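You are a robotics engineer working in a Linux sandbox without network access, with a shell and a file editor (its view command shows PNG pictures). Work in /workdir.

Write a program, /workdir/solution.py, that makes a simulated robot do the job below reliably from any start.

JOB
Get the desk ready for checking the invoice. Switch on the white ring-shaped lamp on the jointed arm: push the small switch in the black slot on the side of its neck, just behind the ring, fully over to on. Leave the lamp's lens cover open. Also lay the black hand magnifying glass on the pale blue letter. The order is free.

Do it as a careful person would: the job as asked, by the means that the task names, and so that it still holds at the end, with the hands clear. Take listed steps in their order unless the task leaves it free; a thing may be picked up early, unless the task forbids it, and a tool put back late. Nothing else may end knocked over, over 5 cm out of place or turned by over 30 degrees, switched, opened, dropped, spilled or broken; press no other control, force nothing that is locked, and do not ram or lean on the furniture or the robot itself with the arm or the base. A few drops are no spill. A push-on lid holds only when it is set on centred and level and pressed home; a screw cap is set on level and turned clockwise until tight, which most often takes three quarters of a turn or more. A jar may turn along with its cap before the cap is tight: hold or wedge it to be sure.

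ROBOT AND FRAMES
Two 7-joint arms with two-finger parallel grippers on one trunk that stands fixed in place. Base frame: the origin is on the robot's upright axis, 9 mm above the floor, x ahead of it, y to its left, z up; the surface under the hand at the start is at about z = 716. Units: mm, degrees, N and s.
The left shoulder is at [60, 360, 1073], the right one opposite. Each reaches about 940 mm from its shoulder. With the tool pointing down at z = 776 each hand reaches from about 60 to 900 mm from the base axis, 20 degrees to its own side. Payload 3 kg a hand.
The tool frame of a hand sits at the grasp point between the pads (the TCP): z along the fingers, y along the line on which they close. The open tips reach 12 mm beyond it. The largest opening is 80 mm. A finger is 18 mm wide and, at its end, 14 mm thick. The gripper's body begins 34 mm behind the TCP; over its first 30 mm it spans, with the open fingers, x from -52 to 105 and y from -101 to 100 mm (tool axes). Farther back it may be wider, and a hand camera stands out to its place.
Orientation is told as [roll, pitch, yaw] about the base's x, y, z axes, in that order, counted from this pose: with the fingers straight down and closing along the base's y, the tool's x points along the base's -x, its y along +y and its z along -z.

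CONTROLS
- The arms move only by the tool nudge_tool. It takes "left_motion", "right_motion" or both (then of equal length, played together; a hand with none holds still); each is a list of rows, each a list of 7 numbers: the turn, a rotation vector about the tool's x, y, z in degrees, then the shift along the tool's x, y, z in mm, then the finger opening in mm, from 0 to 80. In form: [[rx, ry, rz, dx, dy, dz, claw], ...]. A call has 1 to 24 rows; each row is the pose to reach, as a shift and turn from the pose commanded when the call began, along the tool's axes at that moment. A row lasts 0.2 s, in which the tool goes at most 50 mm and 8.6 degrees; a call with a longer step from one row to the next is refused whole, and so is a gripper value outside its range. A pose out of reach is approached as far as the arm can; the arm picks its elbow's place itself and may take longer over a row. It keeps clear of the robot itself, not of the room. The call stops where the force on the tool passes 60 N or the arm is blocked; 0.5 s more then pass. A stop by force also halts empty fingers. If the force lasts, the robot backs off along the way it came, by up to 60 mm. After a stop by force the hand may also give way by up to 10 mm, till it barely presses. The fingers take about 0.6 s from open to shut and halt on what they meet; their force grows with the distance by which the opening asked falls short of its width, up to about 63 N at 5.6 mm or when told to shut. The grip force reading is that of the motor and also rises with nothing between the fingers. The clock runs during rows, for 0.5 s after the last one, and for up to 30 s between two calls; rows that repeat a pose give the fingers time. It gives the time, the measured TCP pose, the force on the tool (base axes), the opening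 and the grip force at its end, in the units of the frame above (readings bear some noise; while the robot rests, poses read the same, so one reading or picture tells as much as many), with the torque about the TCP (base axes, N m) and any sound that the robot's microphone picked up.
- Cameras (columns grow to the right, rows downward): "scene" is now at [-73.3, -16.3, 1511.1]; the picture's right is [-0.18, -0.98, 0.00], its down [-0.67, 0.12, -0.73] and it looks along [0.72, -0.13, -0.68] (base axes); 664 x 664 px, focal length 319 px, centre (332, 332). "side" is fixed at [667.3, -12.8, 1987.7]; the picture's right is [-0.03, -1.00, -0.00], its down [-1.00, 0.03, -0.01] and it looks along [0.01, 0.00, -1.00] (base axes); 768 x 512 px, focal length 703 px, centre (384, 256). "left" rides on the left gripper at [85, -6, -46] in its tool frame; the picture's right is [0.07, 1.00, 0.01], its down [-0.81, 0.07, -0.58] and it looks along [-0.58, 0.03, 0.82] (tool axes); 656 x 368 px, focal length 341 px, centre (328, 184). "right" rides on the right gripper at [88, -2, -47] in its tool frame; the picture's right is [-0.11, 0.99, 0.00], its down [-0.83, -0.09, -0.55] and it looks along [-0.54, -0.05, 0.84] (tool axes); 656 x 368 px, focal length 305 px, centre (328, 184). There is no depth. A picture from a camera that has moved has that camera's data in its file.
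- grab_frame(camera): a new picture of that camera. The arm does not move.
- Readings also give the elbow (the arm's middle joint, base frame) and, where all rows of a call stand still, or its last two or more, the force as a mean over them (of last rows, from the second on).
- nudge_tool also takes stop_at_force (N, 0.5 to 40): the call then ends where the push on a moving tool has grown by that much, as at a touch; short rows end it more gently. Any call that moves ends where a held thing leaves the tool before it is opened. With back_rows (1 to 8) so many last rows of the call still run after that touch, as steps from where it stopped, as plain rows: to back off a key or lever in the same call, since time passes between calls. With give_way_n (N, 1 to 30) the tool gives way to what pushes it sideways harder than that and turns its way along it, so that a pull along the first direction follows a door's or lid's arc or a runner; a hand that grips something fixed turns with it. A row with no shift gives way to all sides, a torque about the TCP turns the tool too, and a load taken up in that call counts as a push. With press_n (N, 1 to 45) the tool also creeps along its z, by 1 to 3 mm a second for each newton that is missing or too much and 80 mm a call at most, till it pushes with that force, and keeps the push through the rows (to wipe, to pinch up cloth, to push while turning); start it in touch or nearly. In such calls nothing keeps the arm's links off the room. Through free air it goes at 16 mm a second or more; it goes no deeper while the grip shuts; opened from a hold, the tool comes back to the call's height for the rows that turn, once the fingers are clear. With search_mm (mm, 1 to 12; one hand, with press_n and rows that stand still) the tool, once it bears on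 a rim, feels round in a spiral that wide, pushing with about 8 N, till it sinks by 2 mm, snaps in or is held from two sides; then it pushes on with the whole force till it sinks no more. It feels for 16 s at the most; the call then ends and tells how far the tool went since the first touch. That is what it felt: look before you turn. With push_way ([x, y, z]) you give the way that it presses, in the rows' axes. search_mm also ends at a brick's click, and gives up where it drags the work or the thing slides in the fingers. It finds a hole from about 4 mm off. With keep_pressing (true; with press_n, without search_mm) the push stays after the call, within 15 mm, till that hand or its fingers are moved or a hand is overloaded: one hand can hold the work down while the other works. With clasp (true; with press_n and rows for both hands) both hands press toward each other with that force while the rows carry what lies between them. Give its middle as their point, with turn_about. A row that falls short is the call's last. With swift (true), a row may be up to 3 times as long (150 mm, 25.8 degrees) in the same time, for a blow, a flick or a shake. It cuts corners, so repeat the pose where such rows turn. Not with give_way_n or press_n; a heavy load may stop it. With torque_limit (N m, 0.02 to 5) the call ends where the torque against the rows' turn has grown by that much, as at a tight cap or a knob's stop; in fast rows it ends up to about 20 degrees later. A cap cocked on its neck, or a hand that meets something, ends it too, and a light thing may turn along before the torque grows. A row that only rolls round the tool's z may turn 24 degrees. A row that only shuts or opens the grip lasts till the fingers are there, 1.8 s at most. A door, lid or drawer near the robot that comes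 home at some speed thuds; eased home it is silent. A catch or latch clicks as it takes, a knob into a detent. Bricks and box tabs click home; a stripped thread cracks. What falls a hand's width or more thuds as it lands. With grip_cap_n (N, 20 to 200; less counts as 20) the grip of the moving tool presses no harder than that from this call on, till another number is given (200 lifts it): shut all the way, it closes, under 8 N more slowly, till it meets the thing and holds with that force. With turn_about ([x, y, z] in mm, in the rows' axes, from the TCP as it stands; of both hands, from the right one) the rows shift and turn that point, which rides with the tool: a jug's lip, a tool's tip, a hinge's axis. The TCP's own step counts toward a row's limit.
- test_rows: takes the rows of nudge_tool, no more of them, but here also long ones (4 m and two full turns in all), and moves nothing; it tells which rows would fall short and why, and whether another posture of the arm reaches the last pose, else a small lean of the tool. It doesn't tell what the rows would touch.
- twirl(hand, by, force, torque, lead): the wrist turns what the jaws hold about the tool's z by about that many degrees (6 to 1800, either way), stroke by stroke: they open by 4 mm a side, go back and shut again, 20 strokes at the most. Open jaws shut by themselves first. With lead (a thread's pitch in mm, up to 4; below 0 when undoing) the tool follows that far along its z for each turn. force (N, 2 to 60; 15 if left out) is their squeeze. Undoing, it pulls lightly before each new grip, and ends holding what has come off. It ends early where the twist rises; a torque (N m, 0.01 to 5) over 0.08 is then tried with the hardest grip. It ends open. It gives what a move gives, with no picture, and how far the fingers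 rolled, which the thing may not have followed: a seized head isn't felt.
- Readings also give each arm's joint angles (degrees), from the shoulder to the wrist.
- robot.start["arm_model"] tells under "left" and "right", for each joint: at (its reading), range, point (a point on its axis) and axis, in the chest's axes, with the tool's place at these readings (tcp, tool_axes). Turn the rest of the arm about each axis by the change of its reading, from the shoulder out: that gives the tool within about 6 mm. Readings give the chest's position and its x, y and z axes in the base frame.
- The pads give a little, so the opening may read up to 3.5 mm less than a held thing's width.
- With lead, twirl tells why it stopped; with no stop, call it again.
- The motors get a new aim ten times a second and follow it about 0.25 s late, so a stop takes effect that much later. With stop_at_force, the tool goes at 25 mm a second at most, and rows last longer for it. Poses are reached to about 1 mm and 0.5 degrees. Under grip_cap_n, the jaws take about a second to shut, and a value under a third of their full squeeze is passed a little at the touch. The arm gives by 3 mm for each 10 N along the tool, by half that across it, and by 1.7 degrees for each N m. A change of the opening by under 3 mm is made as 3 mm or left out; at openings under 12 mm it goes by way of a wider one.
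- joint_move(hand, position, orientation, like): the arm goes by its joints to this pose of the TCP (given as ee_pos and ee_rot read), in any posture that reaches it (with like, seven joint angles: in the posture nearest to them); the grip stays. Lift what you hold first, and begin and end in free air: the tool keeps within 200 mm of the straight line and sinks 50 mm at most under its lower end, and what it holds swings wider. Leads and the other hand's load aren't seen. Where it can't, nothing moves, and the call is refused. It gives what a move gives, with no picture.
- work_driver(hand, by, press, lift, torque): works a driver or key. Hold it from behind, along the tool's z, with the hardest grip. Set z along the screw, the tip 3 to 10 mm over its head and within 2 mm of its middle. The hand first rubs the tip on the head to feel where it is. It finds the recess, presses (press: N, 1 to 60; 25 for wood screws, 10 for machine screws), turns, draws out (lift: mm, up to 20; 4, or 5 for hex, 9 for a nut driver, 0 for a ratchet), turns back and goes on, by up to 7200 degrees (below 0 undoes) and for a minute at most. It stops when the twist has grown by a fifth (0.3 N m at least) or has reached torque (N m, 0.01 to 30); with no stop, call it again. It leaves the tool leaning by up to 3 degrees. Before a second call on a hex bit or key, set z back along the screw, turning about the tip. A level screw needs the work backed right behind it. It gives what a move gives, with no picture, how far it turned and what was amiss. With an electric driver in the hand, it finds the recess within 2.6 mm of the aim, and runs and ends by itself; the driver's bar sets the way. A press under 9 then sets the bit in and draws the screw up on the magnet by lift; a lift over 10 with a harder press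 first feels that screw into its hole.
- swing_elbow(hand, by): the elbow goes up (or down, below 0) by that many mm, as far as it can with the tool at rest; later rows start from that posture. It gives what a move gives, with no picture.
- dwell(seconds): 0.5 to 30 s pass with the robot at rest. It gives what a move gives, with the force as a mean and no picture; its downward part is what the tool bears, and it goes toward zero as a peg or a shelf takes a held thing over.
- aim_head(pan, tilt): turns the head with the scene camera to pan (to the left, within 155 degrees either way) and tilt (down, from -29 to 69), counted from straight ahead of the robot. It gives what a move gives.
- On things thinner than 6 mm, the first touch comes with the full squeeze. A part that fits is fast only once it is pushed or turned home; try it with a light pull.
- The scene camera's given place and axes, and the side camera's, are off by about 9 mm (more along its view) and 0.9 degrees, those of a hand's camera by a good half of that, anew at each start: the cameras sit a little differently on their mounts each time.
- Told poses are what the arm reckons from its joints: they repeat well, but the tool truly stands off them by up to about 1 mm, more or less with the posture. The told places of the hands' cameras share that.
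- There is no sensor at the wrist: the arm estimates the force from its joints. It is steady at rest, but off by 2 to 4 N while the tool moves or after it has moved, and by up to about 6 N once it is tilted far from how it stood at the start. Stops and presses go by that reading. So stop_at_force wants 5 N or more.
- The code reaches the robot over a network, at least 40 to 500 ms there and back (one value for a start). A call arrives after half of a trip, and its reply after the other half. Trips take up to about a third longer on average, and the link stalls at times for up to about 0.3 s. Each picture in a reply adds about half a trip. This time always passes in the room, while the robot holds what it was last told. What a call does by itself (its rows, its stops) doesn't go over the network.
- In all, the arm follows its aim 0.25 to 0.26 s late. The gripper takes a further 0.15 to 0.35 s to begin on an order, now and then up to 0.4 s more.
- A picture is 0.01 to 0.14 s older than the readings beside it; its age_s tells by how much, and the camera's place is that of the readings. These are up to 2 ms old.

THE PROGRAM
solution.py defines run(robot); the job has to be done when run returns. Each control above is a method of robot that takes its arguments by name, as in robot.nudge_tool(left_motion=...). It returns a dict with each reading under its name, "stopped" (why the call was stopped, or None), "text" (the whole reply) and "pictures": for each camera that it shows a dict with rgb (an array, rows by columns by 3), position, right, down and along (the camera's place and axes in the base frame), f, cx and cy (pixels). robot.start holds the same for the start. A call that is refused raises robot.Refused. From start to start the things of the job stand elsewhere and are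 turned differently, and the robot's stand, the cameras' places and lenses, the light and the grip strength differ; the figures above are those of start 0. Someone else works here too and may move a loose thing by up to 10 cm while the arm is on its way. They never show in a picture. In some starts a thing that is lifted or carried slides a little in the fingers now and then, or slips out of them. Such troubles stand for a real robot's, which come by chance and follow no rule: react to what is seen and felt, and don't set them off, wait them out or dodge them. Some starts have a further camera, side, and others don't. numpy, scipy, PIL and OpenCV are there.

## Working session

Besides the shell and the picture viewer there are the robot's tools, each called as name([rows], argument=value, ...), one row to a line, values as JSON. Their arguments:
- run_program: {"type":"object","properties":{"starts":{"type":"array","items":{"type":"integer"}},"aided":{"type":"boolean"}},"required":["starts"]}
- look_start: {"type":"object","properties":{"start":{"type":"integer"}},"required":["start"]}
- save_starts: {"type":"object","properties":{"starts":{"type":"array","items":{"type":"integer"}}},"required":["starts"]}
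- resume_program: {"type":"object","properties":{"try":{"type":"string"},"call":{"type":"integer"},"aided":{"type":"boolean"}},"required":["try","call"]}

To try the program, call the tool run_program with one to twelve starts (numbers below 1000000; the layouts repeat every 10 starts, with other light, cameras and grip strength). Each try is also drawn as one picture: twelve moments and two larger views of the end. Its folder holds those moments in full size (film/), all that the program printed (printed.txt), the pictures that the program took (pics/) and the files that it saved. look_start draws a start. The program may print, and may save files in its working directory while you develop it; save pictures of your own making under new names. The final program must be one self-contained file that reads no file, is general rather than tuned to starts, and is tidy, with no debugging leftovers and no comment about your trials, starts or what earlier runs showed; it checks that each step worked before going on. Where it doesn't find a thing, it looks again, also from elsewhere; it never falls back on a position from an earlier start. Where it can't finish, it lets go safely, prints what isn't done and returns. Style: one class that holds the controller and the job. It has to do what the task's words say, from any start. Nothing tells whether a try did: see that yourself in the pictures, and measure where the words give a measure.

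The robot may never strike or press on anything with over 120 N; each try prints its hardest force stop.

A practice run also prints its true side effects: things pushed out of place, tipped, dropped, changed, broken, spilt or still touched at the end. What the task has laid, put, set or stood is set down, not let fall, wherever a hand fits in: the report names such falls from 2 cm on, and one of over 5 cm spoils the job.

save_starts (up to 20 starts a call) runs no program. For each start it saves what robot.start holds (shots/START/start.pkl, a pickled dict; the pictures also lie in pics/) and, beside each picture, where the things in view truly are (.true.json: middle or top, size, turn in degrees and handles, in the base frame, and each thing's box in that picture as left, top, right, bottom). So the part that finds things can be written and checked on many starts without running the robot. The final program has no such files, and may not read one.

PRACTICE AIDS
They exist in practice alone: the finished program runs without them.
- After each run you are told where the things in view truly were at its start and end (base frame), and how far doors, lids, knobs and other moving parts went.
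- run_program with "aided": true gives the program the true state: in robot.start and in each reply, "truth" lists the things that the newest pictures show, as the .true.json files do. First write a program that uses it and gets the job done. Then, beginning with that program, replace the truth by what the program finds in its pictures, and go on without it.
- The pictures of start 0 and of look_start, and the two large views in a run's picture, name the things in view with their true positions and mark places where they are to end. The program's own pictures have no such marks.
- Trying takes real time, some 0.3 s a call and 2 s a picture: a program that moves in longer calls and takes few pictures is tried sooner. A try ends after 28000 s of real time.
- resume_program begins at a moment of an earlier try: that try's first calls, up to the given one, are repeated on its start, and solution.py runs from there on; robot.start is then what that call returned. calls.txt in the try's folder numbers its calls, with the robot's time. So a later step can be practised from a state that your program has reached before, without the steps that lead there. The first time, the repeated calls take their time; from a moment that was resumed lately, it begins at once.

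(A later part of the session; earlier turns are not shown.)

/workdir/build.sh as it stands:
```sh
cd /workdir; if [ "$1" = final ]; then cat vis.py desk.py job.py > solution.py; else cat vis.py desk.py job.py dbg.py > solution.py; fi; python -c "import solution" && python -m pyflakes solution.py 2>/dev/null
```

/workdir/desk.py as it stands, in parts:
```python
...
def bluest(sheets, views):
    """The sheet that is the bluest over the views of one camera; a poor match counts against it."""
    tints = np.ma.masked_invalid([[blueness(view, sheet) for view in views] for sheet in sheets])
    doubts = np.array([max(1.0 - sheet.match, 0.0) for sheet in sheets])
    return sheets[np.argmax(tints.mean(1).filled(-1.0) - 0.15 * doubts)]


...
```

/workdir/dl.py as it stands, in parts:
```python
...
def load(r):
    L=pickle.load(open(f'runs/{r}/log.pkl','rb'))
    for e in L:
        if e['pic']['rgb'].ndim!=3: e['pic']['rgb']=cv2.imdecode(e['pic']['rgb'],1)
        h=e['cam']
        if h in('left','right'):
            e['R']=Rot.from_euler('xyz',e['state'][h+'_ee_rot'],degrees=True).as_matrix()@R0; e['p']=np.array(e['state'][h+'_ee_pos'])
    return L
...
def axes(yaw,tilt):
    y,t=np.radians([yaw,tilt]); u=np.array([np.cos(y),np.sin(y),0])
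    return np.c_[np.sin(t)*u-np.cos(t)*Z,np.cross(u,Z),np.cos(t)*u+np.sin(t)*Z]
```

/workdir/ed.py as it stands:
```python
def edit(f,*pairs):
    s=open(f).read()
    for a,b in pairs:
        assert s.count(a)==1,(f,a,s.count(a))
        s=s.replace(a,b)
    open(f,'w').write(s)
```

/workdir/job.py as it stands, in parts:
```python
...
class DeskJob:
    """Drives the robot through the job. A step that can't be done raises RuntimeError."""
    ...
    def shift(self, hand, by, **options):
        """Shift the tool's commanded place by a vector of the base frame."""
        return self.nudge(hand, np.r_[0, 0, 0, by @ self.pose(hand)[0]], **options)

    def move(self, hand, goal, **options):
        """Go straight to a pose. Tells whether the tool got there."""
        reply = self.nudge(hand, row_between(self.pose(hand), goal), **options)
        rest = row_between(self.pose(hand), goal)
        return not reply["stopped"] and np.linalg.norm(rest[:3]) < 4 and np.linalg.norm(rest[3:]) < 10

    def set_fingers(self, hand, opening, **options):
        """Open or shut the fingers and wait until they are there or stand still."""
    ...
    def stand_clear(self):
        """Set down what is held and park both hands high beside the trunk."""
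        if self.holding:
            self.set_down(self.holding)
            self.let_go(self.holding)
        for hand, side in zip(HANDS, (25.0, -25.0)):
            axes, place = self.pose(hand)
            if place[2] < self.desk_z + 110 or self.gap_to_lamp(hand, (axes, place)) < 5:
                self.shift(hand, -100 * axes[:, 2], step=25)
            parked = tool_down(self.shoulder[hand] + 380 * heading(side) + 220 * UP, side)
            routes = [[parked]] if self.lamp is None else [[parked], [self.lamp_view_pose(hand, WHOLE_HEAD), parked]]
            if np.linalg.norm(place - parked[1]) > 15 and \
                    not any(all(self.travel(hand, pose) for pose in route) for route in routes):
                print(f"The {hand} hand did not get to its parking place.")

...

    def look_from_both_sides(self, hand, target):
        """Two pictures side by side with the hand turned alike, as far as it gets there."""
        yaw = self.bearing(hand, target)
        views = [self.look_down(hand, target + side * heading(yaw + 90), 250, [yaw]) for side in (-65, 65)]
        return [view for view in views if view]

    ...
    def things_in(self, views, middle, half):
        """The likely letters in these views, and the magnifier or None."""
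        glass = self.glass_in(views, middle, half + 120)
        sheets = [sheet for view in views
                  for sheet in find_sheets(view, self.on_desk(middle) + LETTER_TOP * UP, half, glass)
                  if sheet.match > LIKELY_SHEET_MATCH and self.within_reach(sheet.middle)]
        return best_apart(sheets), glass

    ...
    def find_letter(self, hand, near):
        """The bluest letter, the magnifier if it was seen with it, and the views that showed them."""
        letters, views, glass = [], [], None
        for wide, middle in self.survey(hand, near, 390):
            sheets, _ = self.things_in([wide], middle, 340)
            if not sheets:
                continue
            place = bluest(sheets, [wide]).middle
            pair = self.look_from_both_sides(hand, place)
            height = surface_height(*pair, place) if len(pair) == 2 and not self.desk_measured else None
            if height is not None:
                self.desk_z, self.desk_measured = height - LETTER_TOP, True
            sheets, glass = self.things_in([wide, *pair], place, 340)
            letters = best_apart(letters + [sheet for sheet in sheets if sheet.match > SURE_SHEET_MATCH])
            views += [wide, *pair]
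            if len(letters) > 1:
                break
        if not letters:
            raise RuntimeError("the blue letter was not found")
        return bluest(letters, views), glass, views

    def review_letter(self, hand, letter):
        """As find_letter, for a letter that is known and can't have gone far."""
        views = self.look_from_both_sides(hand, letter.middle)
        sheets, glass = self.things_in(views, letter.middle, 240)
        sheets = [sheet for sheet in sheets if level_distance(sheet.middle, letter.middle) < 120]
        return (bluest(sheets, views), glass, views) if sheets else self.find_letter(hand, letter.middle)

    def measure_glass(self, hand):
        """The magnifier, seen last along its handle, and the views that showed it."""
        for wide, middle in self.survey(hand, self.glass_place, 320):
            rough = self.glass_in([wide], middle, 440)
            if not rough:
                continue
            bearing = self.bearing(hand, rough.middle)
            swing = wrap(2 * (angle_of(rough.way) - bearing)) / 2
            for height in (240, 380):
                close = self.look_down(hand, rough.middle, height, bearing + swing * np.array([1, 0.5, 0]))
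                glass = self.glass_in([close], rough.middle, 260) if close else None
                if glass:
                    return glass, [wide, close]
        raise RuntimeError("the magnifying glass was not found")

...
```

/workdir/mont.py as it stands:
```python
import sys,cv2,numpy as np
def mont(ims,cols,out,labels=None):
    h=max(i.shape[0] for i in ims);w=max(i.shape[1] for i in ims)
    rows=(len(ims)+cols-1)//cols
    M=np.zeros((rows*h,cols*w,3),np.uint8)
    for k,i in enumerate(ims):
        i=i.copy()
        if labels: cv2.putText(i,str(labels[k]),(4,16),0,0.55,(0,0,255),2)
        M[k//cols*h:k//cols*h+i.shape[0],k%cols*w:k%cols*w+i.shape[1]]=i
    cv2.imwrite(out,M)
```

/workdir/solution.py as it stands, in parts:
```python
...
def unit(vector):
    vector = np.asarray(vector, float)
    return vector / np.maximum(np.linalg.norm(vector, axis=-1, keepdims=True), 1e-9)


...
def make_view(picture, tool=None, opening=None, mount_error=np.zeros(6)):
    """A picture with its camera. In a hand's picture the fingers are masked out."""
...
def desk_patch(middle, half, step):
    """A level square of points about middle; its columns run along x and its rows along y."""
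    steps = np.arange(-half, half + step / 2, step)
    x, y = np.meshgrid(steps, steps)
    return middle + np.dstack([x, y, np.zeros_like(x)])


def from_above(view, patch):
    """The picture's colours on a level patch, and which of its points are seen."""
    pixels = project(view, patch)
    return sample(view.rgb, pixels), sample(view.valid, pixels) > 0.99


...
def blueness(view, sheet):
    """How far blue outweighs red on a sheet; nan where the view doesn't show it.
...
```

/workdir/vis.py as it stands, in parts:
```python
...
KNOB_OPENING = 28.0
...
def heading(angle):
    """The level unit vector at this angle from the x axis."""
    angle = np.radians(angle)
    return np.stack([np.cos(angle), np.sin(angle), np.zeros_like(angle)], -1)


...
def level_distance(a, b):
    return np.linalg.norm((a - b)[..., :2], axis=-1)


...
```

run_program(starts=[20,21,22,23,24,25,26,27,28,29])

```text
start 20: the program ran to its end; ended at 140 s after 106 calls; force stops 0; side effects: none; picture: runs/014_start20/film.png
truly, at the start (base frame, mm): magnifier lamp switch middle [832.0, 175.0, 1076.0], slid to 0.0 (shut 0.0, open 14.0); magnifying glass middle [503.0, -453.0, 725.0], turned 75.0 degrees; blue letter middle [764.0, -176.0, 719.0], turned -2.0 degrees
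truly, at the end (base frame, mm): magnifier lamp switch middle [827.0, 169.0, 1057.0], slid to 14.0 (shut 0.0, open 14.0); magnifying glass middle [755.0, -169.0, 729.0], turned 127.0 degrees; blue letter middle [767.0, -174.0, 719.0], turned -1.0 degrees
truly, parts that move: magnifier lamp switch slides from 0 (shut) to 14 (open) mm: 0 at the start, 0 to 14 on the way, 14 at the end; magnifier lamp lens cover turns from 0 (shut) to 110 (open) degrees: 104.6 at the start, 104.3 to 104.6 on the way, 104.3 at the end; magnifier lamp upper arm turns from -15 (shut) to 85 (open) degrees: -15 at the start, -15 to -14.9 on the way, -14.9 at the end; magnifier lamp head turns from -80 (shut) to 40 (open) degrees: 10 at the start, 10 to 10 on the way, 10 at the end; letter scale pan slides from -2 (shut) to 52 (open) mm: 35.7 at the start, 35.7 to 42.5 on the way, 42.5 at the end; radio power switch slides from 0 (shut) to 14 (open) mm: 0 at the start, 0 to 0 on the way, 0 at the end; radio volume dial turns from 0 (shut) to 240 (open) degrees: 0 at the start, 0 to 0 on the way, 0 at the end; radio tuning dial turns from 0 (shut) to 280 (open) degrees: 35 at the start, 35 to 35 on the way, 35 at the end
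The lamp is switched on.
The magnifying glass lies on the blue letter.

start 21: the program ran to its end; ended at 118 s after 90 calls; force stops 0; side effects: none; picture: runs/014_start21/film.png
truly, at the start (base frame, mm): magnifier lamp switch middle [876.0, 112.0, 1087.0], slid to 0.0 (shut 0.0, open 14.0); magnifying glass middle [667.0, -386.0, 737.0], turned 98.0 degrees; blue letter middle [808.0, -316.0, 730.0], turned -7.0 degrees; magnifier lamp lens cover middle [808.0, 20.0, 1079.0], turned to 104.9 degrees (shut 0.0, open 110.0)
truly, at the end (base frame, mm): magnifier lamp switch middle [871.0, 107.0, 1071.0], slid to 14.0 (shut 0.0, open 14.0); magnifying glass middle [801.0, -304.0, 741.0], turned 144.0 degrees; blue letter middle [810.0, -315.0, 730.0], turned -6.0 degrees
truly, parts that move: magnifier lamp switch slides from 0 (shut) to 14 (open) mm: 0 at the start, 0 to 14 on the way, 14 at the end; magnifier lamp lens cover turns from 0 (shut) to 110 (open) degrees: 104.9 at the start, 104.7 to 104.9 on the way, 104.7 at the end; magnifier lamp upper arm turns from -15 (shut) to 85 (open) degrees: -15 at the start, -15 to -14.8 on the way, -14.8 at the end; magnifier lamp head turns from -80 (shut) to 40 (open) degrees: 10 at the start, 10 to 10 on the way, 10 at the end; letter scale pan slides from -2 (shut) to 52 (open) mm: 35.9 at the start, 35.9 to 40.2 on the way, 40.2 at the end; radio power switch slides from 0 (shut) to 14 (open) mm: 0 at the start, 0 to 0 on the way, 0 at the end; radio volume dial turns from 0 (shut) to 240 (open) degrees: 0 at the start, 0 to 0 on the way, 0 at the end; radio tuning dial turns from 0 (shut) to 280 (open) degrees: 35 at the start, 35 to 35 on the way, 35 at the end
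The lamp is switched on.
The magnifying glass lies on the blue letter.

start 22: the program ran to its end; ended at 111 s after 93 calls; force stops 0; side effects: none; picture: runs/014_start22/film.png
truly, at the start (base frame, mm): magnifier lamp switch middle [802.0, 268.0, 1079.0], slid to 0.0 (shut 0.0, open 14.0); magnifying glass middle [533.0, -310.0, 729.0], turned 1.0 degrees; blue letter middle [765.0, -128.0, 722.0], turned -92.0 degrees; magnifier lamp lens cover middle [741.0, 169.0, 1070.0], turned to 103.6 degrees (shut 0.0, open 110.0); magnifier lamp head middle [784.0, 207.0, 969.0], turned to 10.0 degrees (shut -80.0, open 40.0); magnifier lamp upper arm middle [935.0, 344.0, 1166.0], turned to -15.0 degrees (shut -15.0, open 85.0)
truly, at the end (base frame, mm): magnifier lamp switch middle [798.0, 261.0, 1058.0], slid to 14.0 (shut 0.0, open 14.0); magnifying glass middle [771.0, -130.0, 733.0], turned 67.0 degrees; blue letter middle [768.0, -127.0, 722.0], turned -90.0 degrees
truly, parts that move: magnifier lamp switch slides from 0 (shut) to 14 (open) mm: 0 at the start, 0 to 14 on the way, 14 at the end; magnifier lamp lens cover turns from 0 (shut) to 110 (open) degrees: 103.6 at the start, 103.4 to 103.6 on the way, 103.4 at the end; magnifier lamp head turns from -80 (shut) to 40 (open) degrees: 10 at the start, 10 to 10 on the way, 10 at the end; magnifier lamp upper arm turns from -15 (shut) to 85 (open) degrees: -15 at the start, -15 to -14.6 on the way, -14.6 at the end; letter scale pan slides from -2 (shut) to 52 (open) mm: 35.9 at the start, 35.9 to 46.1 on the way, 46.1 at the end; radio power switch slides from 0 (shut) to 14 (open) mm: 0 at the start, 0 to 0 on the way, 0 at the end; radio volume dial turns from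 0 (shut) to 240 (open) degrees: 0 at the start, 0 to 0 on the way, 0 at the end; radio tuning dial turns from 0 (shut) to 280 (open) degrees: 35 at the start, 35 to 35 on the way, 35 at the end
The lamp is switched on.
The magnifying glass lies on the blue letter.

start 23: the program ran to its end; ended at 118 s after 88 calls; force stops 0; side effects: none; picture: runs/014_start23/film.png
truly, at the start (base frame, mm): magnifier lamp switch middle [815.0, 272.0, 1089.0], slid to 0.0 (shut 0.0, open 14.0); magnifying glass middle [565.0, 26.0, 738.0], turned -82.0 degrees; blue letter middle [780.0, -110.0, 732.0], turned -89.0 degrees; magnifier lamp lens cover middle [751.0, 171.0, 1074.0], turned to 98.2 degrees (shut 0.0, open 110.0); magnifier lamp upper arm middle [948.0, 347.0, 1175.0], turned to -15.0 degrees (shut -15.0, open 85.0); magnifier lamp head middle [797.0, 212.0, 978.0], turned to 10.0 degrees (shut -80.0, open 40.0)
truly, at the end (base frame, mm): magnifier lamp switch middle [812.0, 266.0, 1073.0], slid to 14.0 (shut 0.0, open 14.0); magnifying glass middle [788.0, -110.0, 742.0], turned -59.0 degrees; blue letter middle [783.0, -109.0, 732.0], turned -88.0 degrees
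truly, parts that move: magnifier lamp switch slides from 0 (shut) to 14 (open) mm: 0 at the start, 0 to 14 on the way, 14 at the end; magnifier lamp lens cover turns from 0 (shut) to 110 (open) degrees: 98.2 at the start, 98 to 98.2 on the way, 98 at the end; magnifier lamp upper arm turns from -15 (shut) to 85 (open) degrees: -15 at the start, -15 to -14.8 on the way, -14.8 at the end; magnifier lamp head turns from -80 (shut) to 40 (open) degrees: 10 at the start, 10 to 10 on the way, 10 at the end; letter scale pan slides from -2 (shut) to 52 (open) mm: 35.4 at the start, 35.4 to 39.6 on the way, 39.6 at the end; radio power switch slides from 0 (shut) to 14 (open) mm: 0 at the start, 0 to 0 on the way, 0 at the end; radio volume dial turns from 0 (shut) to 240 (open) degrees: 0 at the start, 0 to 0 on the way, 0 at the end; radio tuning dial turns from 0 (shut) to 280 (open) degrees: 35 at the start, 35 to 35 on the way, 35 at the end
The lamp is switched on.
The magnifying glass lies on the blue letter.

start 24: the program ran to its end; ended at 102 s after 89 calls; force stops 0; side effects: none; picture: runs/014_start24/film.png
truly, at the start (base frame, mm): magnifier lamp switch middle [738.0, -492.0, 1089.0], slid to 0.0 (shut 0.0, open 14.0); magnifying glass middle [167.0, -816.0, 738.0], turned -139.0 degrees; blue letter middle [394.0, -767.0, 732.0], turned -36.0 degrees; magnifier lamp lens cover middle [627.0, -513.0, 1083.0], turned to 107.0 degrees (shut 0.0, open 110.0)
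truly, at the end (base frame, mm): magnifier lamp switch middle [728.0, -490.0, 1062.0], slid to 14.0 (shut 0.0, open 14.0); magnifying glass middle [399.0, -769.0, 743.0], turned -78.0 degrees; blue letter middle [397.0, -767.0, 732.0], turned -35.0 degrees; magnifier lamp lens cover middle [623.0, -512.0, 1066.0], turned to 106.7 degrees (shut 0.0, open 110.0); small cabinet door middle [540.0, 817.0, 1079.0], turned to 10.3 degrees (shut 0.0, open 95.0); magnifier lamp head middle [679.0, -518.0, 963.0], turned to 9.8 degrees (shut -80.0, open 40.0)
truly, parts that move: magnifier lamp switch slides from 0 (shut) to 14 (open) mm: 0 at the start, 0 to 14 on the way, 14 at the end; magnifier lamp lens cover turns from 0 (shut) to 110 (open) degrees: 107 at the start, 106.7 to 107 on the way, 106.7 at the end; small cabinet door turns from 0 (shut) to 95 (open) degrees: 10.3 at the start, 10.3 to 10.3 on the way, 10.3 at the end; magnifier lamp head turns from -80 (shut) to 40 (open) degrees: 10 at the start, 9.8 to 10 on the way, 9.8 at the end; magnifier lamp upper arm turns from -15 (shut) to 85 (open) degrees: -15 at the start, -15 to -14.9 on the way, -14.9 at the end; letter scale pan slides from -2 (shut) to 52 (open) mm: 35.9 at the start, 35.9 to 52 on the way, 52 at the end; radio power switch slides from 0 (shut) to 14 (open) mm: 0 at the start, 0 to 0 on the way, 0 at the end; radio volume dial turns from 0 (shut) to 240 (open) degrees: 0 at the start, 0 to 0 on the way, 0 at the end
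The lamp is switched on.
The magnifying glass lies on the blue letter.

start 25: the program ran to its end; ended at 108 s after 90 calls; force stops 0; side effects: none; picture: runs/014_start25/film.png
truly, at the start (base frame, mm): magnifier lamp switch middle [696.0, 299.0, 1087.0], slid to 0.0 (shut 0.0, open 14.0); magnifying glass middle [404.0, -172.0, 737.0], turned 153.0 degrees; blue letter middle [653.0, -80.0, 730.0], turned 89.0 degrees; magnifier lamp upper arm middle [833.0, 367.0, 1174.0], turned to -15.0 degrees (shut -15.0, open 85.0); magnifier lamp lens cover middle [630.0, 205.0, 1078.0], turned to 104.3 degrees (shut 0.0, open 110.0); magnifier lamp head middle [674.0, 240.0, 976.0], turned to 10.0 degrees (shut -80.0, open 40.0)
truly, at the end (base frame, mm): magnifier lamp switch middle [690.0, 292.0, 1067.0], slid to 14.0 (shut 0.0, open 14.0); magnifying glass middle [650.0, -86.0, 741.0], turned -67.0 degrees; blue letter middle [656.0, -79.0, 730.0], turned 90.0 degrees; magnifier lamp lens cover middle [630.0, 202.0, 1069.0], turned to 104.1 degrees (shut 0.0, open 110.0)
truly, parts that move: magnifier lamp switch slides from 0 (shut) to 14 (open) mm: 0 at the start, 0 to 14 on the way, 14 at the end; magnifier lamp upper arm turns from -15 (shut) to 85 (open) degrees: -15 at the start, -15 to -14.9 on the way, -14.9 at the end; magnifier lamp lens cover turns from 0 (shut) to 110 (open) degrees: 104.3 at the start, 104.1 to 104.3 on the way, 104.1 at the end; magnifier lamp head turns from -80 (shut) to 40 (open) degrees: 10 at the start, 10 to 10 on the way, 10 at the end; letter scale pan slides from -2 (shut) to 52 (open) mm: 35.9 at the start, 35.9 to 44.9 on the way, 44.9 at the end; radio power switch slides from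 0 (shut) to 14 (open) mm: 0 at the start, 0 to 0 on the way, 0 at the end; radio volume dial turns from 0 (shut) to 240 (open) degrees: 0 at the start, 0 to 0 on the way, 0 at the end; radio tuning dial turns from 0 (shut) to 280 (open) degrees: 35 at the start, 35 to 35 on the way, 35 at the end
The lamp is switched on.
The magnifying glass lies on the blue letter.

start 26: the program ran to its end; ended at 129 s after 90 calls; force stops 0; side effects: none; picture: runs/014_start26/film.png
truly, at the start (base frame, mm): magnifier lamp switch middle [809.0, 218.0, 1080.0], slid to 0.0 (shut 0.0, open 14.0); magnifying glass middle [504.0, -233.0, 730.0], turned 31.0 degrees; blue letter middle [741.0, -148.0, 723.0], turned -89.0 degrees; magnifier lamp lens cover middle [742.0, 123.0, 1070.0], turned to 102.1 degrees (shut 0.0, open 110.0); magnifier lamp upper arm middle [947.0, 286.0, 1167.0], turned to -15.0 degrees (shut -15.0, open 85.0); magnifier lamp head middle [787.0, 159.0, 970.0], turned to 10.0 degrees (shut -80.0, open 40.0)
truly, at the end (base frame, mm): magnifier lamp switch middle [805.0, 213.0, 1063.0], slid to 14.0 (shut 0.0, open 14.0); magnifying glass middle [744.0, -148.0, 735.0], turned 60.0 degrees; blue letter middle [744.0, -146.0, 723.0], turned -87.0 degrees
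truly, parts that move: magnifier lamp switch slides from 0 (shut) to 14 (open) mm: 0 at the start, 0 to 14 on the way, 14 at the end; magnifier lamp lens cover turns from 0 (shut) to 110 (open) degrees: 102.1 at the start, 101.8 to 102.1 on the way, 101.8 at the end; magnifier lamp upper arm turns from -15 (shut) to 85 (open) degrees: -15 at the start, -15 to -14.8 on the way, -14.8 at the end; magnifier lamp head turns from -80 (shut) to 40 (open) degrees: 10 at the start, 10 to 10 on the way, 10 at the end; letter scale pan slides from -2 (shut) to 52 (open) mm: 35.5 at the start, 35.5 to 41 on the way, 41 at the end; radio power switch slides from 0 (shut) to 14 (open) mm: 0 at the start, 0 to 0 on the way, 0 at the end; radio volume dial turns from 0 (shut) to 240 (open) degrees: 0 at the start, 0 to 0 on the way, 0 at the end; radio tuning dial turns from 0 (shut) to 280 (open) degrees: 35 at the start, 35 to 35 on the way, 35 at the end
The lamp is switched on.
The magnifying glass lies on the blue letter.

start 27: the program ran to its end; ended at 109 s after 96 calls; force stops 0; side effects: none; picture: runs/014_start27/film.png
truly, at the start (base frame, mm): magnifier lamp switch middle [667.0, 388.0, 1076.0], slid to 0.0 (shut 0.0, open 14.0); magnifying glass middle [446.0, -245.0, 726.0], turned 95.0 degrees; blue letter middle [649.0, 22.0, 719.0], turned -76.0 degrees; magnifier lamp lens cover middle [606.0, 289.0, 1066.0], turned to 102.4 degrees (shut 0.0, open 110.0); magnifier lamp upper arm middle [800.0, 464.0, 1163.0], turned to -15.0 degrees (shut -15.0, open 85.0); magnifier lamp head middle [649.0, 328.0, 966.0], turned to 10.0 degrees (shut -80.0, open 40.0)
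truly, at the end (base frame, mm): magnifier lamp switch middle [661.0, 380.0, 1049.0], slid to 14.0 (shut 0.0, open 14.0); magnifying glass middle [649.0, 21.0, 730.0], turned 52.0 degrees; blue letter middle [652.0, 24.0, 719.0], turned -75.0 degrees; magnifier lamp lens cover middle [605.0, 285.0, 1048.0], turned to 102.1 degrees (shut 0.0, open 110.0); magnifier lamp upper arm middle [796.0, 459.0, 1153.0], turned to -14.9 degrees (shut -15.0, open 85.0)
truly, parts that move: magnifier lamp switch slides from 0 (shut) to 14 (open) mm: 0 at the start, 0 to 14 on the way, 14 at the end; magnifier lamp lens cover turns from 0 (shut) to 110 (open) degrees: 102.4 at the start, 102.1 to 102.4 on the way, 102.1 at the end; magnifier lamp upper arm turns from -15 (shut) to 85 (open) degrees: -15 at the start, -15 to -14.9 on the way, -14.9 at the end; magnifier lamp head turns from -80 (shut) to 40 (open) degrees: 10 at the start, 9.8 to 10 on the way, 9.8 at the end; letter scale pan slides from -2 (shut) to 52 (open) mm: 35.4 at the start, 35.4 to 52 on the way, 52 at the end; radio power switch slides from 0 (shut) to 14 (open) mm: 0 at the start, 0 to 0 on the way, 0 at the end; radio volume dial turns from 0 (shut) to 240 (open) degrees: 0 at the start, 0 to 0 on the way, 0 at the end; radio tuning dial turns from 0 (shut) to 280 (open) degrees: 35 at the start, 35 to 35 on the way, 35 at the end
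The lamp is switched on.
The magnifying glass lies on the blue letter.

start 28: the program ran to its end; ended at 136 s after 98 calls; force stops 0; side effects: none; picture: runs/014_start28/film.png
truly, at the start (base frame, mm): magnifier lamp switch middle [900.0, 68.0, 1082.0], slid to 0.0 (shut 0.0, open 14.0); magnifying glass middle [579.0, -380.0, 731.0], turned -148.0 degrees; blue letter middle [806.0, -308.0, 725.0], turned -94.0 degrees; magnifier lamp lens cover middle [826.0, -20.0, 1073.0], turned to 104.4 degrees (shut 0.0, open 110.0); magnifier lamp head middle [873.0, 11.0, 971.0], turned to 10.0 degrees (shut -80.0, open 40.0)
truly, at the end (base frame, mm): magnifier lamp switch middle [892.0, 60.0, 1054.0], slid to 14.0 (shut 0.0, open 14.0); magnifying glass middle [803.0, -313.0, 735.0], turned -90.0 degrees; blue letter middle [811.0, -305.0, 725.0], turned -91.0 degrees
truly, parts that move: magnifier lamp switch slides from 0 (shut) to 14 (open) mm: 0 at the start, 0 to 14 on the way, 14 at the end; magnifier lamp lens cover turns from 0 (shut) to 110 (open) degrees: 104.4 at the start, 104 to 104.4 on the way, 104 at the end; magnifier lamp head turns from -80 (shut) to 40 (open) degrees: 10 at the start, 9.3 to 10 on the way, 9.3 at the end; magnifier lamp upper arm turns from -15 (shut) to 85 (open) degrees: -15 at the start, -15 to -14.9 on the way, -14.9 at the end; letter scale pan slides from -2 (shut) to 52 (open) mm: 35.4 at the start, 35.4 to 52 on the way, 52 at the end; radio power switch slides from 0 (shut) to 14 (open) mm: 0 at the start, 0 to 0 on the way, 0 at the end; radio volume dial turns from 0 (shut) to 240 (open) degrees: 0 at the start, 0 to 0 on the way, 0 at the end; radio tuning dial turns from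 0 (shut) to 280 (open) degrees: 35 at the start, 35 to 35 on the way, 35 at the end
The lamp is switched on.
The magnifying glass lies on the blue letter.

start 29: the program ran to its end; ended at 108 s after 91 calls; force stops 0; side effects: none; picture: runs/014_start29/film.png
truly, at the start (base frame, mm): magnifier lamp switch middle [813.0, 315.0, 1076.0], slid to 0.0 (shut 0.0, open 14.0); magnifying glass middle [535.0, -235.0, 726.0], turned 31.0 degrees; blue letter middle [761.0, -125.0, 720.0], turned -3.0 degrees; magnifier lamp lens cover middle [746.0, 217.0, 1062.0], turned to 98.6 degrees (shut 0.0, open 110.0)
truly, at the end (base frame, mm): magnifier lamp switch middle [808.0, 309.0, 1059.0], slid to 14.0 (shut 0.0, open 14.0); magnifying glass middle [765.0, -125.0, 730.0], turned -23.0 degrees; blue letter middle [763.0, -124.0, 720.0], turned -2.0 degrees
truly, parts that move: magnifier lamp switch slides from 0 (shut) to 14 (open) mm: 0 at the start, 0 to 14 on the way, 14 at the end; magnifier lamp lens cover turns from 0 (shut) to 110 (open) degrees: 98.6 at the start, 98.4 to 98.6 on the way, 98.4 at the end; magnifier lamp upper arm turns from -15 (shut) to 85 (open) degrees: -15 at the start, -15 to -14.8 on the way, -14.8 at the end; magnifier lamp head turns from -80 (shut) to 40 (open) degrees: 10 at the start, 10 to 10 on the way, 10 at the end; letter scale pan slides from -2 (shut) to 52 (open) mm: 35.5 at the start, 35.5 to 41.2 on the way, 41.2 at the end; radio power switch slides from 0 (shut) to 14 (open) mm: 0 at the start, 0 to 0 on the way, 0 at the end; radio volume dial turns from 0 (shut) to 240 (open) degrees: 0 at the start, 0 to 0 on the way, 0 at the end; radio tuning dial turns from 0 (shut) to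 280 (open) degrees: 35 at the start, 35 to 35 on the way, 35 at the end
The lamp is switched on.
The magnifying glass lies on the blue letter.
```

```bash
cd /workdir; python ts.py 014_start2{0,1,2,3,4,5,6,7,8,9} | sed 's/^014_start//; s/check:T//; s/glass:T//g; s/pick_:T//g; s/|pT|//g'; python - <<'EOF'
from dl import *
from mont import mont
ims=[];lab=[]
for s in range(20,30):
    L=load(f'014_start{s}'); ims.append(L[-1]['pic']['rgb'][40:300,130:530,::-1]); lab.append(str(s))
mont(ims,4,'v/a.png',lab)
EOF
```

```text
20 L0.77 fit1.00/0.61 bare(0,14.50) bare(15,0) cove104  g0.97 S1.11/0.96/0.62 cs[3.0,2.8,3.0] g S1.38/1.24/0.58 surf718 g g g S1.37/1.27/0.57 S1.47/1.34/0.49 S1.47/1.30/0.49 |fL| g0.89 g0.92 |mG|  glass:F pick_:F g0.91 g0.99 |mG| T! T!   lowe728.20   lowe735.70 g0.99 g0.92 S1.18/1.06/0.23 S1.10/0.98/0.33 |rL|
21 L0.74 fit1.00/0.53 bare(0,14) bare(14.75,0) cove104  g0.96 S1.07/0.97/0.64 cs[-5.0,-1.5,5.8] g1.00 S1.44/1.28/0.54 surf730 g1.00 g g S1.44/1.29/0.50 S1.31/0.32 S1.47/1.29/0.71 |fL| g0.98 g1.00 |mG| T! T!   lowe739.60   lowe747.30 g1.00 g1.00 S0.88/0.36 S0.99/0.62/0.50 |rL|
22 L0.76 fit1.00/0.58 bare(0,14.25) bare(15.25,0) cove104  g0.95 S1.14/1.07/0.65 cs[0.2,1.5,3.8] g S1.39/1.36/0.50 surf720 g g g S1.39/1.37/0.54 S1.43/1.34/0.39 S1.45/1.42/0.82 |fL| g0.95 g0.97 |mG|   lowe732.30   lowe739.90 g0.99 g0.99 S0.99/0.85/0.36 S0.96/0.87/0.63 |rL|
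23 L0.75 fit1.00/0.51 bare(0,14.25) bare(14.50,0) cove101  g0.86 S1.04/0.91/0.60 cs[1.0,-2.8,1.0] g S1.19/1.09/0.59 surf733 g g g S1.21/1.10/0.61 S1.29/0.97/0.30 S1.35/1.24/0.31 |fL| g0.93 g0.96 |mG|   lowe742.40   lowe749.60 g0.95 g0.94 S0.99/0.92/0.22 S0.91/0.77/0.28 |rL|
24 L0.80 fit1.00/0.63 bare(0,14.75) bare(15,0) cove107  g S1.17/0.93/0.72 g1.00 S1.36/1.19/0.45 surf733 g1.00 g0.81 g S1.36/1.17/0.48 S1.28/0.21 S1.46/1.28/0.39 |fL| g0.99 g1.00 |mG|   lowe741.40   lowe748.80 g0.94 g0.97 S0.83/0.29 S0.85/0.83/0.33 |rL|
25 L0.81 fit1.00/0.57 bare(0,14.75) bare(15.50,0) cove104  g0.99 S1.38/1.17/0.95 cs[-2.2,0.0,0.0] g S1.48/1.33/0.52 surf730 g g g S1.48/1.35/0.49 S1.39/0.92/0.56 S1.47/1.35/0.58 |fL| g0.95 g0.99 |mG|   lowe739.50   lowe746.70 g0.82 g0.75 S1.06/0.90/0.54 S1.09/0.97/0.53 |rL|
26 L0.75 fit1.00/0.59 bare(0,14.50) bare(15,0) cove104  g0.86 S1.15/0.98/0.67 cs[2.8,4.8,4.5] g S1.41/1.24/0.93 surf722 g g g S1.39/1.24/1.01 S1.37/1.13/0.77 S1.40/1.35/0.81 |fL| g0.98 g0.98 |mG|   lowe733   lowe739.90 g0.94 g0.93 S0.94/0.90/0.36 S1.02/0.85/0.57 |rL|
27 L0.82 fit1.00/0.59 bare(0,15) bare(15.25,0) cove104  g0.94 S1.05/0.90/0.84 cs[-1.0,0.5,-4.2] g S1.32/1.04/0.82 surf716 g g g S1.32/1.03/0.80 S1.21/0.67/0.21 S1.29/1.16/0.87 |fL| g0.95 g0.94 |mG|   lowe729.10   lowe735.60 g0.97 g0.93 S0.94/0.52 S1.14/0.91/0.59 |rL|
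28 L0.82 fit1.00/0.62 bare(0,14.75) bare(15.75,0) cove104  g0.92 S1.16/0.85/0.69 cs[-6.0,2.0,2.2] g S1.47/1.24/0.53 surf725 g g g S1.47/1.24/0.53 S1.39/1.23/0.43 S1.48/1.35/0.82 |fL| g0.99 g1.00 |mG|   lowe734.50   lowe741.50 g1.00 g0.99 S1.03/1.03 S1.02/0.94/0.61 |rL|
29 L0.79 fit1.00/0.52 bare(0,15.50) bare(15.25,0) cove101  g0.84 S1.02/1.00/0.57 cs[-3.2,0.8,11.0] g S1.43/1.30/0.61 surf718 g g g S1.43/1.31/0.62 S1.34/0.78 S1.31/1.28/0.72 |fL| g0.96 g0.97 |mG|   lowe728.90   lowe735.10 g0.96 g0.86 S0.96/0.29 S0.97/0.38 |rL|
```

View /workdir/v/a.png

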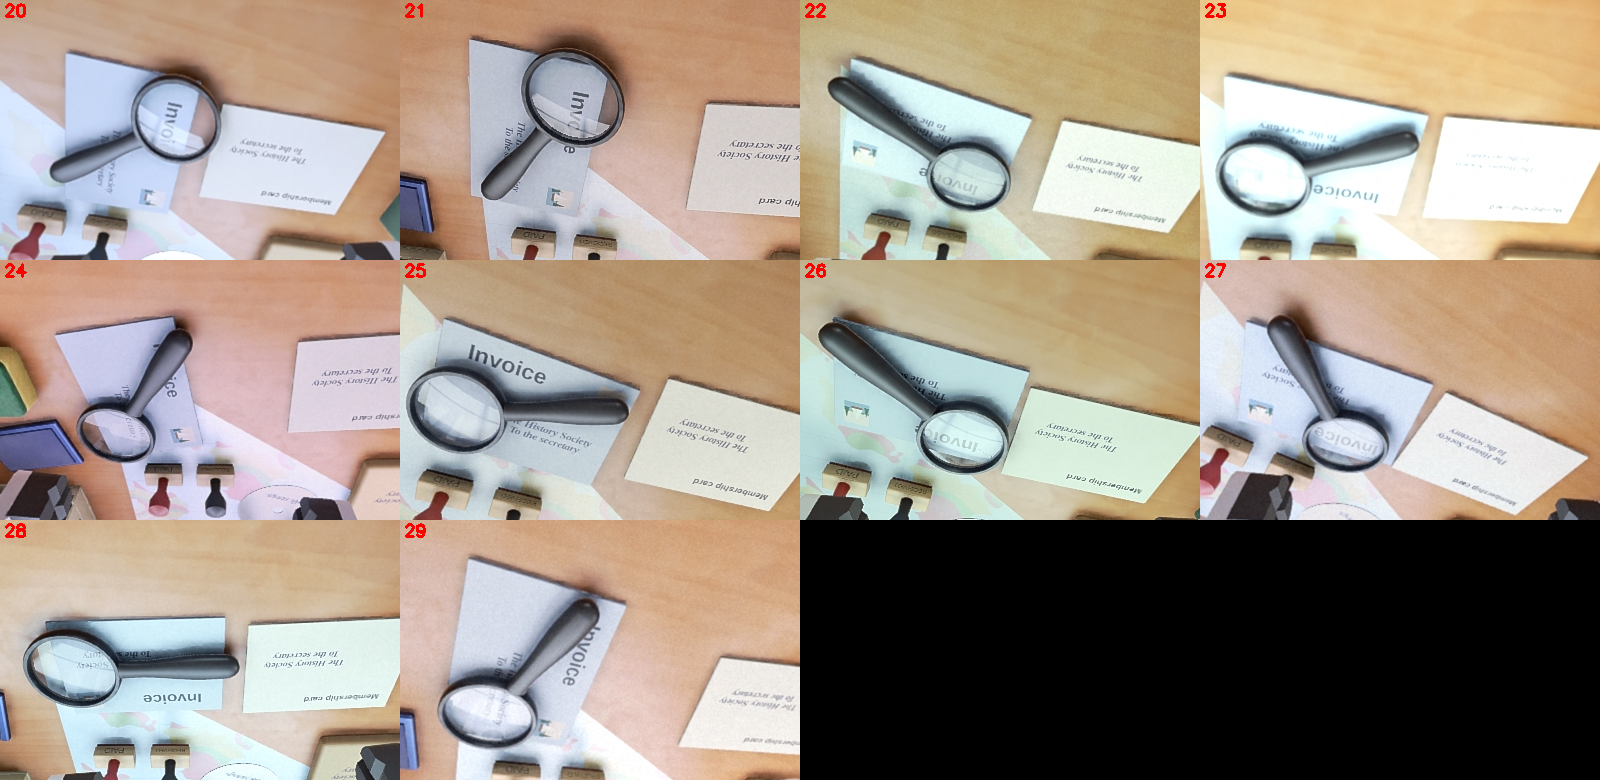

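```bash
cd /workdir && cat > tb.py <<'EOF'
import sys,re,glob
from dl import *
import solution as S
from types import SimpleNamespace as N
def view(e):
    h=e['cam']
    return S.make_view(e['pic']) if h=='scene' else S.make_view(e['pic'],(e['R'],e['p']),e['state'][h+'_width'],e['err'])
for r in sys.argv[1:]:
    L=load(r); T=open(f'runs/{r}/trace.txt').read().split('find_letter ->')[0]
    ks=[int(k) for k in re.findall(r'grab \w+ #(\d+)',T)][-3:]
    line=[l for l in T.split('\n') if l.startswith('find_sheets')][-3]
    sh=[N(middle=np.array(eval(a)),way=S.unit(eval(b))) for a,b in re.findall(r'middle=(\[.*?\]) way=(\[.*?\])',line)[:2]]
    B=np.array([[S.blueness(view(L[k]),s) for k in ks] for s in sh]); o=np.argsort(-np.nanmean(B,1)); B=B[o]; sh=[sh[i] for i in o]
    sc=[view(e) for e in L if e['cam']=='scene']
    def med(v,s): return np.median(S.from_above(v,S.desk_patch(s.middle,40,4))[0].reshape(-1,3),0).astype(int).tolist()
    print(r[9:],'hand',B.round(3).tolist(),'scene diff',[round(float(S.blueness(v,sh[0])-S.blueness(v,sh[1])),3) for v in sc],'off',med(sc[0],sh[1]),'on',med(sc[-1],sh[1]))
EOF
python tb.py 014_start2{0,1,2,3,4,5,6,7,8,9} 009_start{3,17,16} 012_start5 2>&1 | grep -v Warn
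```

```text
20 hand [[0.11500000208616257, 0.10499999672174454, 0.10499999672174454], [0.050999999046325684, 0.04500000178813934, 0.04500000178813934]] scene diff [0.034, 0.033] off [219, 215, 225] on [221, 216, 226]
21 hand [[0.031, 0.035, 0.044], [-0.019, nan, -0.022]] scene diff [0.045, 0.046] off [236, 236, 248] on [238, 238, 250]
22 hand [[0.04899999871850014, 0.06400000303983688, 0.0689999982714653], [-0.004000000189989805, -0.004000000189989805, 0.004000000189989805]] scene diff [0.04, 0.035] off [240, 241, 236] on [240, 241, 237]
23 hand [[0.06599999964237213, 0.06400000303983688, 0.08500000089406967], [0.013000000268220901, 0.01899999938905239, 0.01600000075995922]] scene diff [0.023, 0.015] off [254, 254, 254] on [255, 254, 254]
24 hand [[0.07599999755620956, 0.06199999898672104, 0.0729999989271164], [0.004000000189989805, 0.004000000189989805, 0.004999999888241291]] scene diff [0.037, 0.037] off [216, 219, 232] on [218, 220, 234]
25 hand [[0.0430000014603138, 0.04500000178813934, 0.052000001072883606], [-0.019999999552965164, -0.020999999716877937, -0.020999999716877937]] scene diff [0.032, 0.045] off [238, 249, 228] on [240, 250, 229]
26 hand [[0.05999999865889549, 0.07800000160932541, 0.07800000160932541], [0.008999999612569809, 0.004999999888241291, 0.007000000216066837]] scene diff [0.044, 0.042] off [219, 225, 231] on [220, 226, 233]
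27 hand [[0.0729999989271164, 0.0820000022649765, 0.06700000166893005], [0.017000000923871994, 0.02500000037252903, 0.0020000000949949026]] scene diff [0.046, 0.045] off [242, 248, 249] on [244, 248, 249]
28 hand [[0.09799999743700027, 0.11900000274181366, 0.11900000274181366], [0.039000000804662704, 0.03799999877810478, 0.023000000044703484]] scene diff [0.047, 0.052] off [227, 248, 254] on [229, 250, 254]
29 hand [[0.029999999329447746, 0.032999999821186066, 0.04100000113248825], [-0.014000000432133675, -0.014999999664723873, -0.01600000075995922]] scene diff [0.027, 0.025] off [229, 230, 237] on [230, 230, 237]
3 hand [[0.08299999684095383, 0.09799999743700027, 0.09799999743700027], [0.027000000700354576, 0.027000000700354576, 0.026000000536441803]] scene diff [0.03, 0.028] off [231, 234, 229] on [233, 235, 230]
17 hand [[0.04399999976158142, 0.05299999937415123, 0.05700000002980232], [-0.00800000037997961, -0.00800000037997961, -0.009999999776482582]] scene diff [0.031, 0.033] off [229, 226, 238] on [231, 227, 238]
16 hand [[0.017999999225139618, 0.032999999821186066, 0.032999999821186066], [-0.01600000075995922, -0.027000000700354576, -0.023000000044703484]] scene diff [0.035, 0.04, nan, nan, nan] off [253, 254, 254] on [254, 254, 254]
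5 hand [[0.05900000035762787, 0.05299999937415123, 0.054999999701976776], [0.004999999888241291, -0.004000000189989805, -0.004000000189989805]] scene diff [0.02, 0.011] off [217, 232, 234] on [217, 232, 236]
```

```bash
cd /workdir && python - <<'EOF'
from ed import edit
s=open('job.py').read()
a=s.index('    def review_letter(self'); b=s.index('    def measure_glass(self')
new='''    def review_letter(self, hand, letter):
        """As find_letter, for a letter that can't have gone far and that the magnifier may hide."""
        views = []
        for height in (250, 370):
            views += self.look_from_both_sides(hand, letter.middle, height)
            sheets, glass = self.things_in(views, letter.middle, 240)
            sheets = [sheet for sheet in sheets if level_distance(sheet.middle, letter.middle) < 120]
            if sheets:
                return bluest(sheets, views), glass, views
        if not glass or level_distance(glass.middle, letter.middle) > 120:
            raise RuntimeError("the blue letter is no longer seen")
        return letter, glass, views

'''
open('job.py','w').write(s[:a]+new+s[b:])
edit('job.py',
 ('def look_from_both_sides(self, hand, target):','def look_from_both_sides(self, hand, target, height):'),
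 ('heading(yaw + 90), 250, [yaw])','heading(yaw + 90), height, [yaw])'),
 ('pair = self.look_from_both_sides(hand, place)','pair = self.look_from_both_sides(hand, place, 250)'),
 ('''                self.shift(hand, -100 * axes[:, 2], step=25)
''','''                self.set_fingers(hand, max(self.opening[hand], KNOB_OPENING))
                self.move(hand, (axes, place - 100 * axes[:, 2]), step=25)
'''))
EOF
cat > ex8.py <<'EOF'


_push, _n = DeskJob.push_switch, [0]
def push_switch(self, hand, behind, depth):
    _n[0] += 1
    _push(self, hand, behind, -9 if _n[0] < 3 else depth)
DeskJob.push_switch = push_switch
_things, _rev = DeskJob.things_in, DeskJob.review_letter
def review_letter(self, hand, letter):
    DeskJob.things_in = lambda s, *a: ([], _things(s, *a)[1])
    return _rev(self, hand, letter)
DeskJob.review_letter = review_letter
_plan, _m = DeskJob.plan_transfer, [0]
def plan_transfer(self, hand, glass, letter, views):
    _m[0] += 1
    if _m[0] == 1: letter = SimpleNamespace(**{**vars(letter), 'middle': letter.middle - 55 * unit(letter.middle * [1, 1, 0])})
    return _plan(self, hand, glass, letter, views)
DeskJob.plan_transfer = plan_transfer
EOF
cat vis.py desk.py job.py ex8.py dbg.py > solution.py; python -c "import solution"
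```

```text
(no output)
```

run_program(starts=[21,24], aided=true)

```text
start 21: the program ran to its end; ended at 239 s after 182 calls; force stops 0; side effects: none; picture: runs/015_start21/film.png
truly, at the start (base frame, mm): magnifier lamp switch middle [876.0, 112.0, 1087.0], slid to 0.0 (shut 0.0, open 14.0); magnifying glass middle [667.0, -386.0, 737.0], turned 98.0 degrees; blue letter middle [808.0, -316.0, 730.0], turned -7.0 degrees; magnifier lamp lens cover middle [808.0, 20.0, 1079.0], turned to 104.9 degrees (shut 0.0, open 110.0)
truly, at the end (base frame, mm): magnifier lamp switch middle [870.0, 109.0, 1073.0], slid to 14.0 (shut 0.0, open 14.0); magnifying glass middle [819.0, -313.0, 741.0], turned -59.0 degrees; blue letter middle [812.0, -315.0, 730.0], turned -6.0 degrees
truly, parts that move: magnifier lamp switch slides from 0 (shut) to 14 (open) mm: 0 at the start, 0 to 14 on the way, 14 at the end; magnifier lamp lens cover turns from 0 (shut) to 110 (open) degrees: 104.9 at the start, 104.6 to 104.9 on the way, 104.6 at the end; magnifier lamp upper arm turns from -15 (shut) to 85 (open) degrees: -15 at the start, -15 to -15 on the way, -15 at the end; magnifier lamp head turns from -80 (shut) to 40 (open) degrees: 10 at the start, 10 to 10 on the way, 10 at the end; letter scale pan slides from -2 (shut) to 52 (open) mm: 35.9 at the start, 35.9 to 37.2 on the way, 37.2 at the end; radio power switch slides from 0 (shut) to 14 (open) mm: 0 at the start, 0 to 0 on the way, 0 at the end; radio volume dial turns from 0 (shut) to 240 (open) degrees: 0 at the start, 0 to 0 on the way, 0 at the end; radio tuning dial turns from 0 (shut) to 280 (open) degrees: 35 at the start, 35 to 35 on the way, 35 at the end
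The lamp is switched on.
The magnifying glass lies on the blue letter.

start 24: the program ran to its end; ended at 227 s after 216 calls; force stops 0; side effects: none; picture: runs/015_start24/film.png
truly, at the start (base frame, mm): magnifier lamp switch middle [738.0, -492.0, 1089.0], slid to 0.0 (shut 0.0, open 14.0); magnifying glass middle [167.0, -816.0, 738.0], turned -139.0 degrees; blue letter middle [394.0, -767.0, 732.0], turned -36.0 degrees; magnifier lamp lens cover middle [627.0, -513.0, 1083.0], turned to 107.0 degrees (shut 0.0, open 110.0)
truly, at the end (base frame, mm): magnifier lamp switch middle [732.0, -465.0, 1062.0], slid to 14.0 (shut 0.0, open 14.0); magnifying glass middle [400.0, -757.0, 743.0], turned -90.0 degrees; blue letter middle [402.0, -779.0, 732.0], turned -37.0 degrees; magnifier lamp lens cover middle [626.0, -481.0, 1065.0], turned to 106.6 degrees (shut 0.0, open 110.0); small cabinet door middle [540.0, 817.0, 1079.0], turned to 10.3 degrees (shut 0.0, open 95.0); magnifier lamp head middle [682.0, -490.0, 962.0], turned to 9.7 degrees (shut -80.0, open 40.0)
truly, parts that move: magnifier lamp switch slides from 0 (shut) to 14 (open) mm: 0 at the start, 0 to 14 on the way, 14 at the end; magnifier lamp lens cover turns from 0 (shut) to 110 (open) degrees: 107 at the start, 106.6 to 107 on the way, 106.6 at the end; small cabinet door turns from 0 (shut) to 95 (open) degrees: 10.3 at the start, 10.3 to 10.3 on the way, 10.3 at the end; magnifier lamp head turns from -80 (shut) to 40 (open) degrees: 10 at the start, 9.7 to 10 on the way, 9.7 at the end; magnifier lamp upper arm turns from -15 (shut) to 85 (open) degrees: -15 at the start, -15 to -14.9 on the way, -15 at the end; letter scale pan slides from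 -2 (shut) to 52 (open) mm: 35.9 at the start, 35.9 to 52 on the way, 51.3 at the end; radio power switch slides from 0 (shut) to 14 (open) mm: 0 at the start, 0 to 0 on the way, 0 at the end; radio volume dial turns from 0 (shut) to 240 (open) degrees: 0 at the start, 0 to 0 on the way, 0 at the end
The lamp is switched on.
The magnifying glass lies on the blue letter.
```

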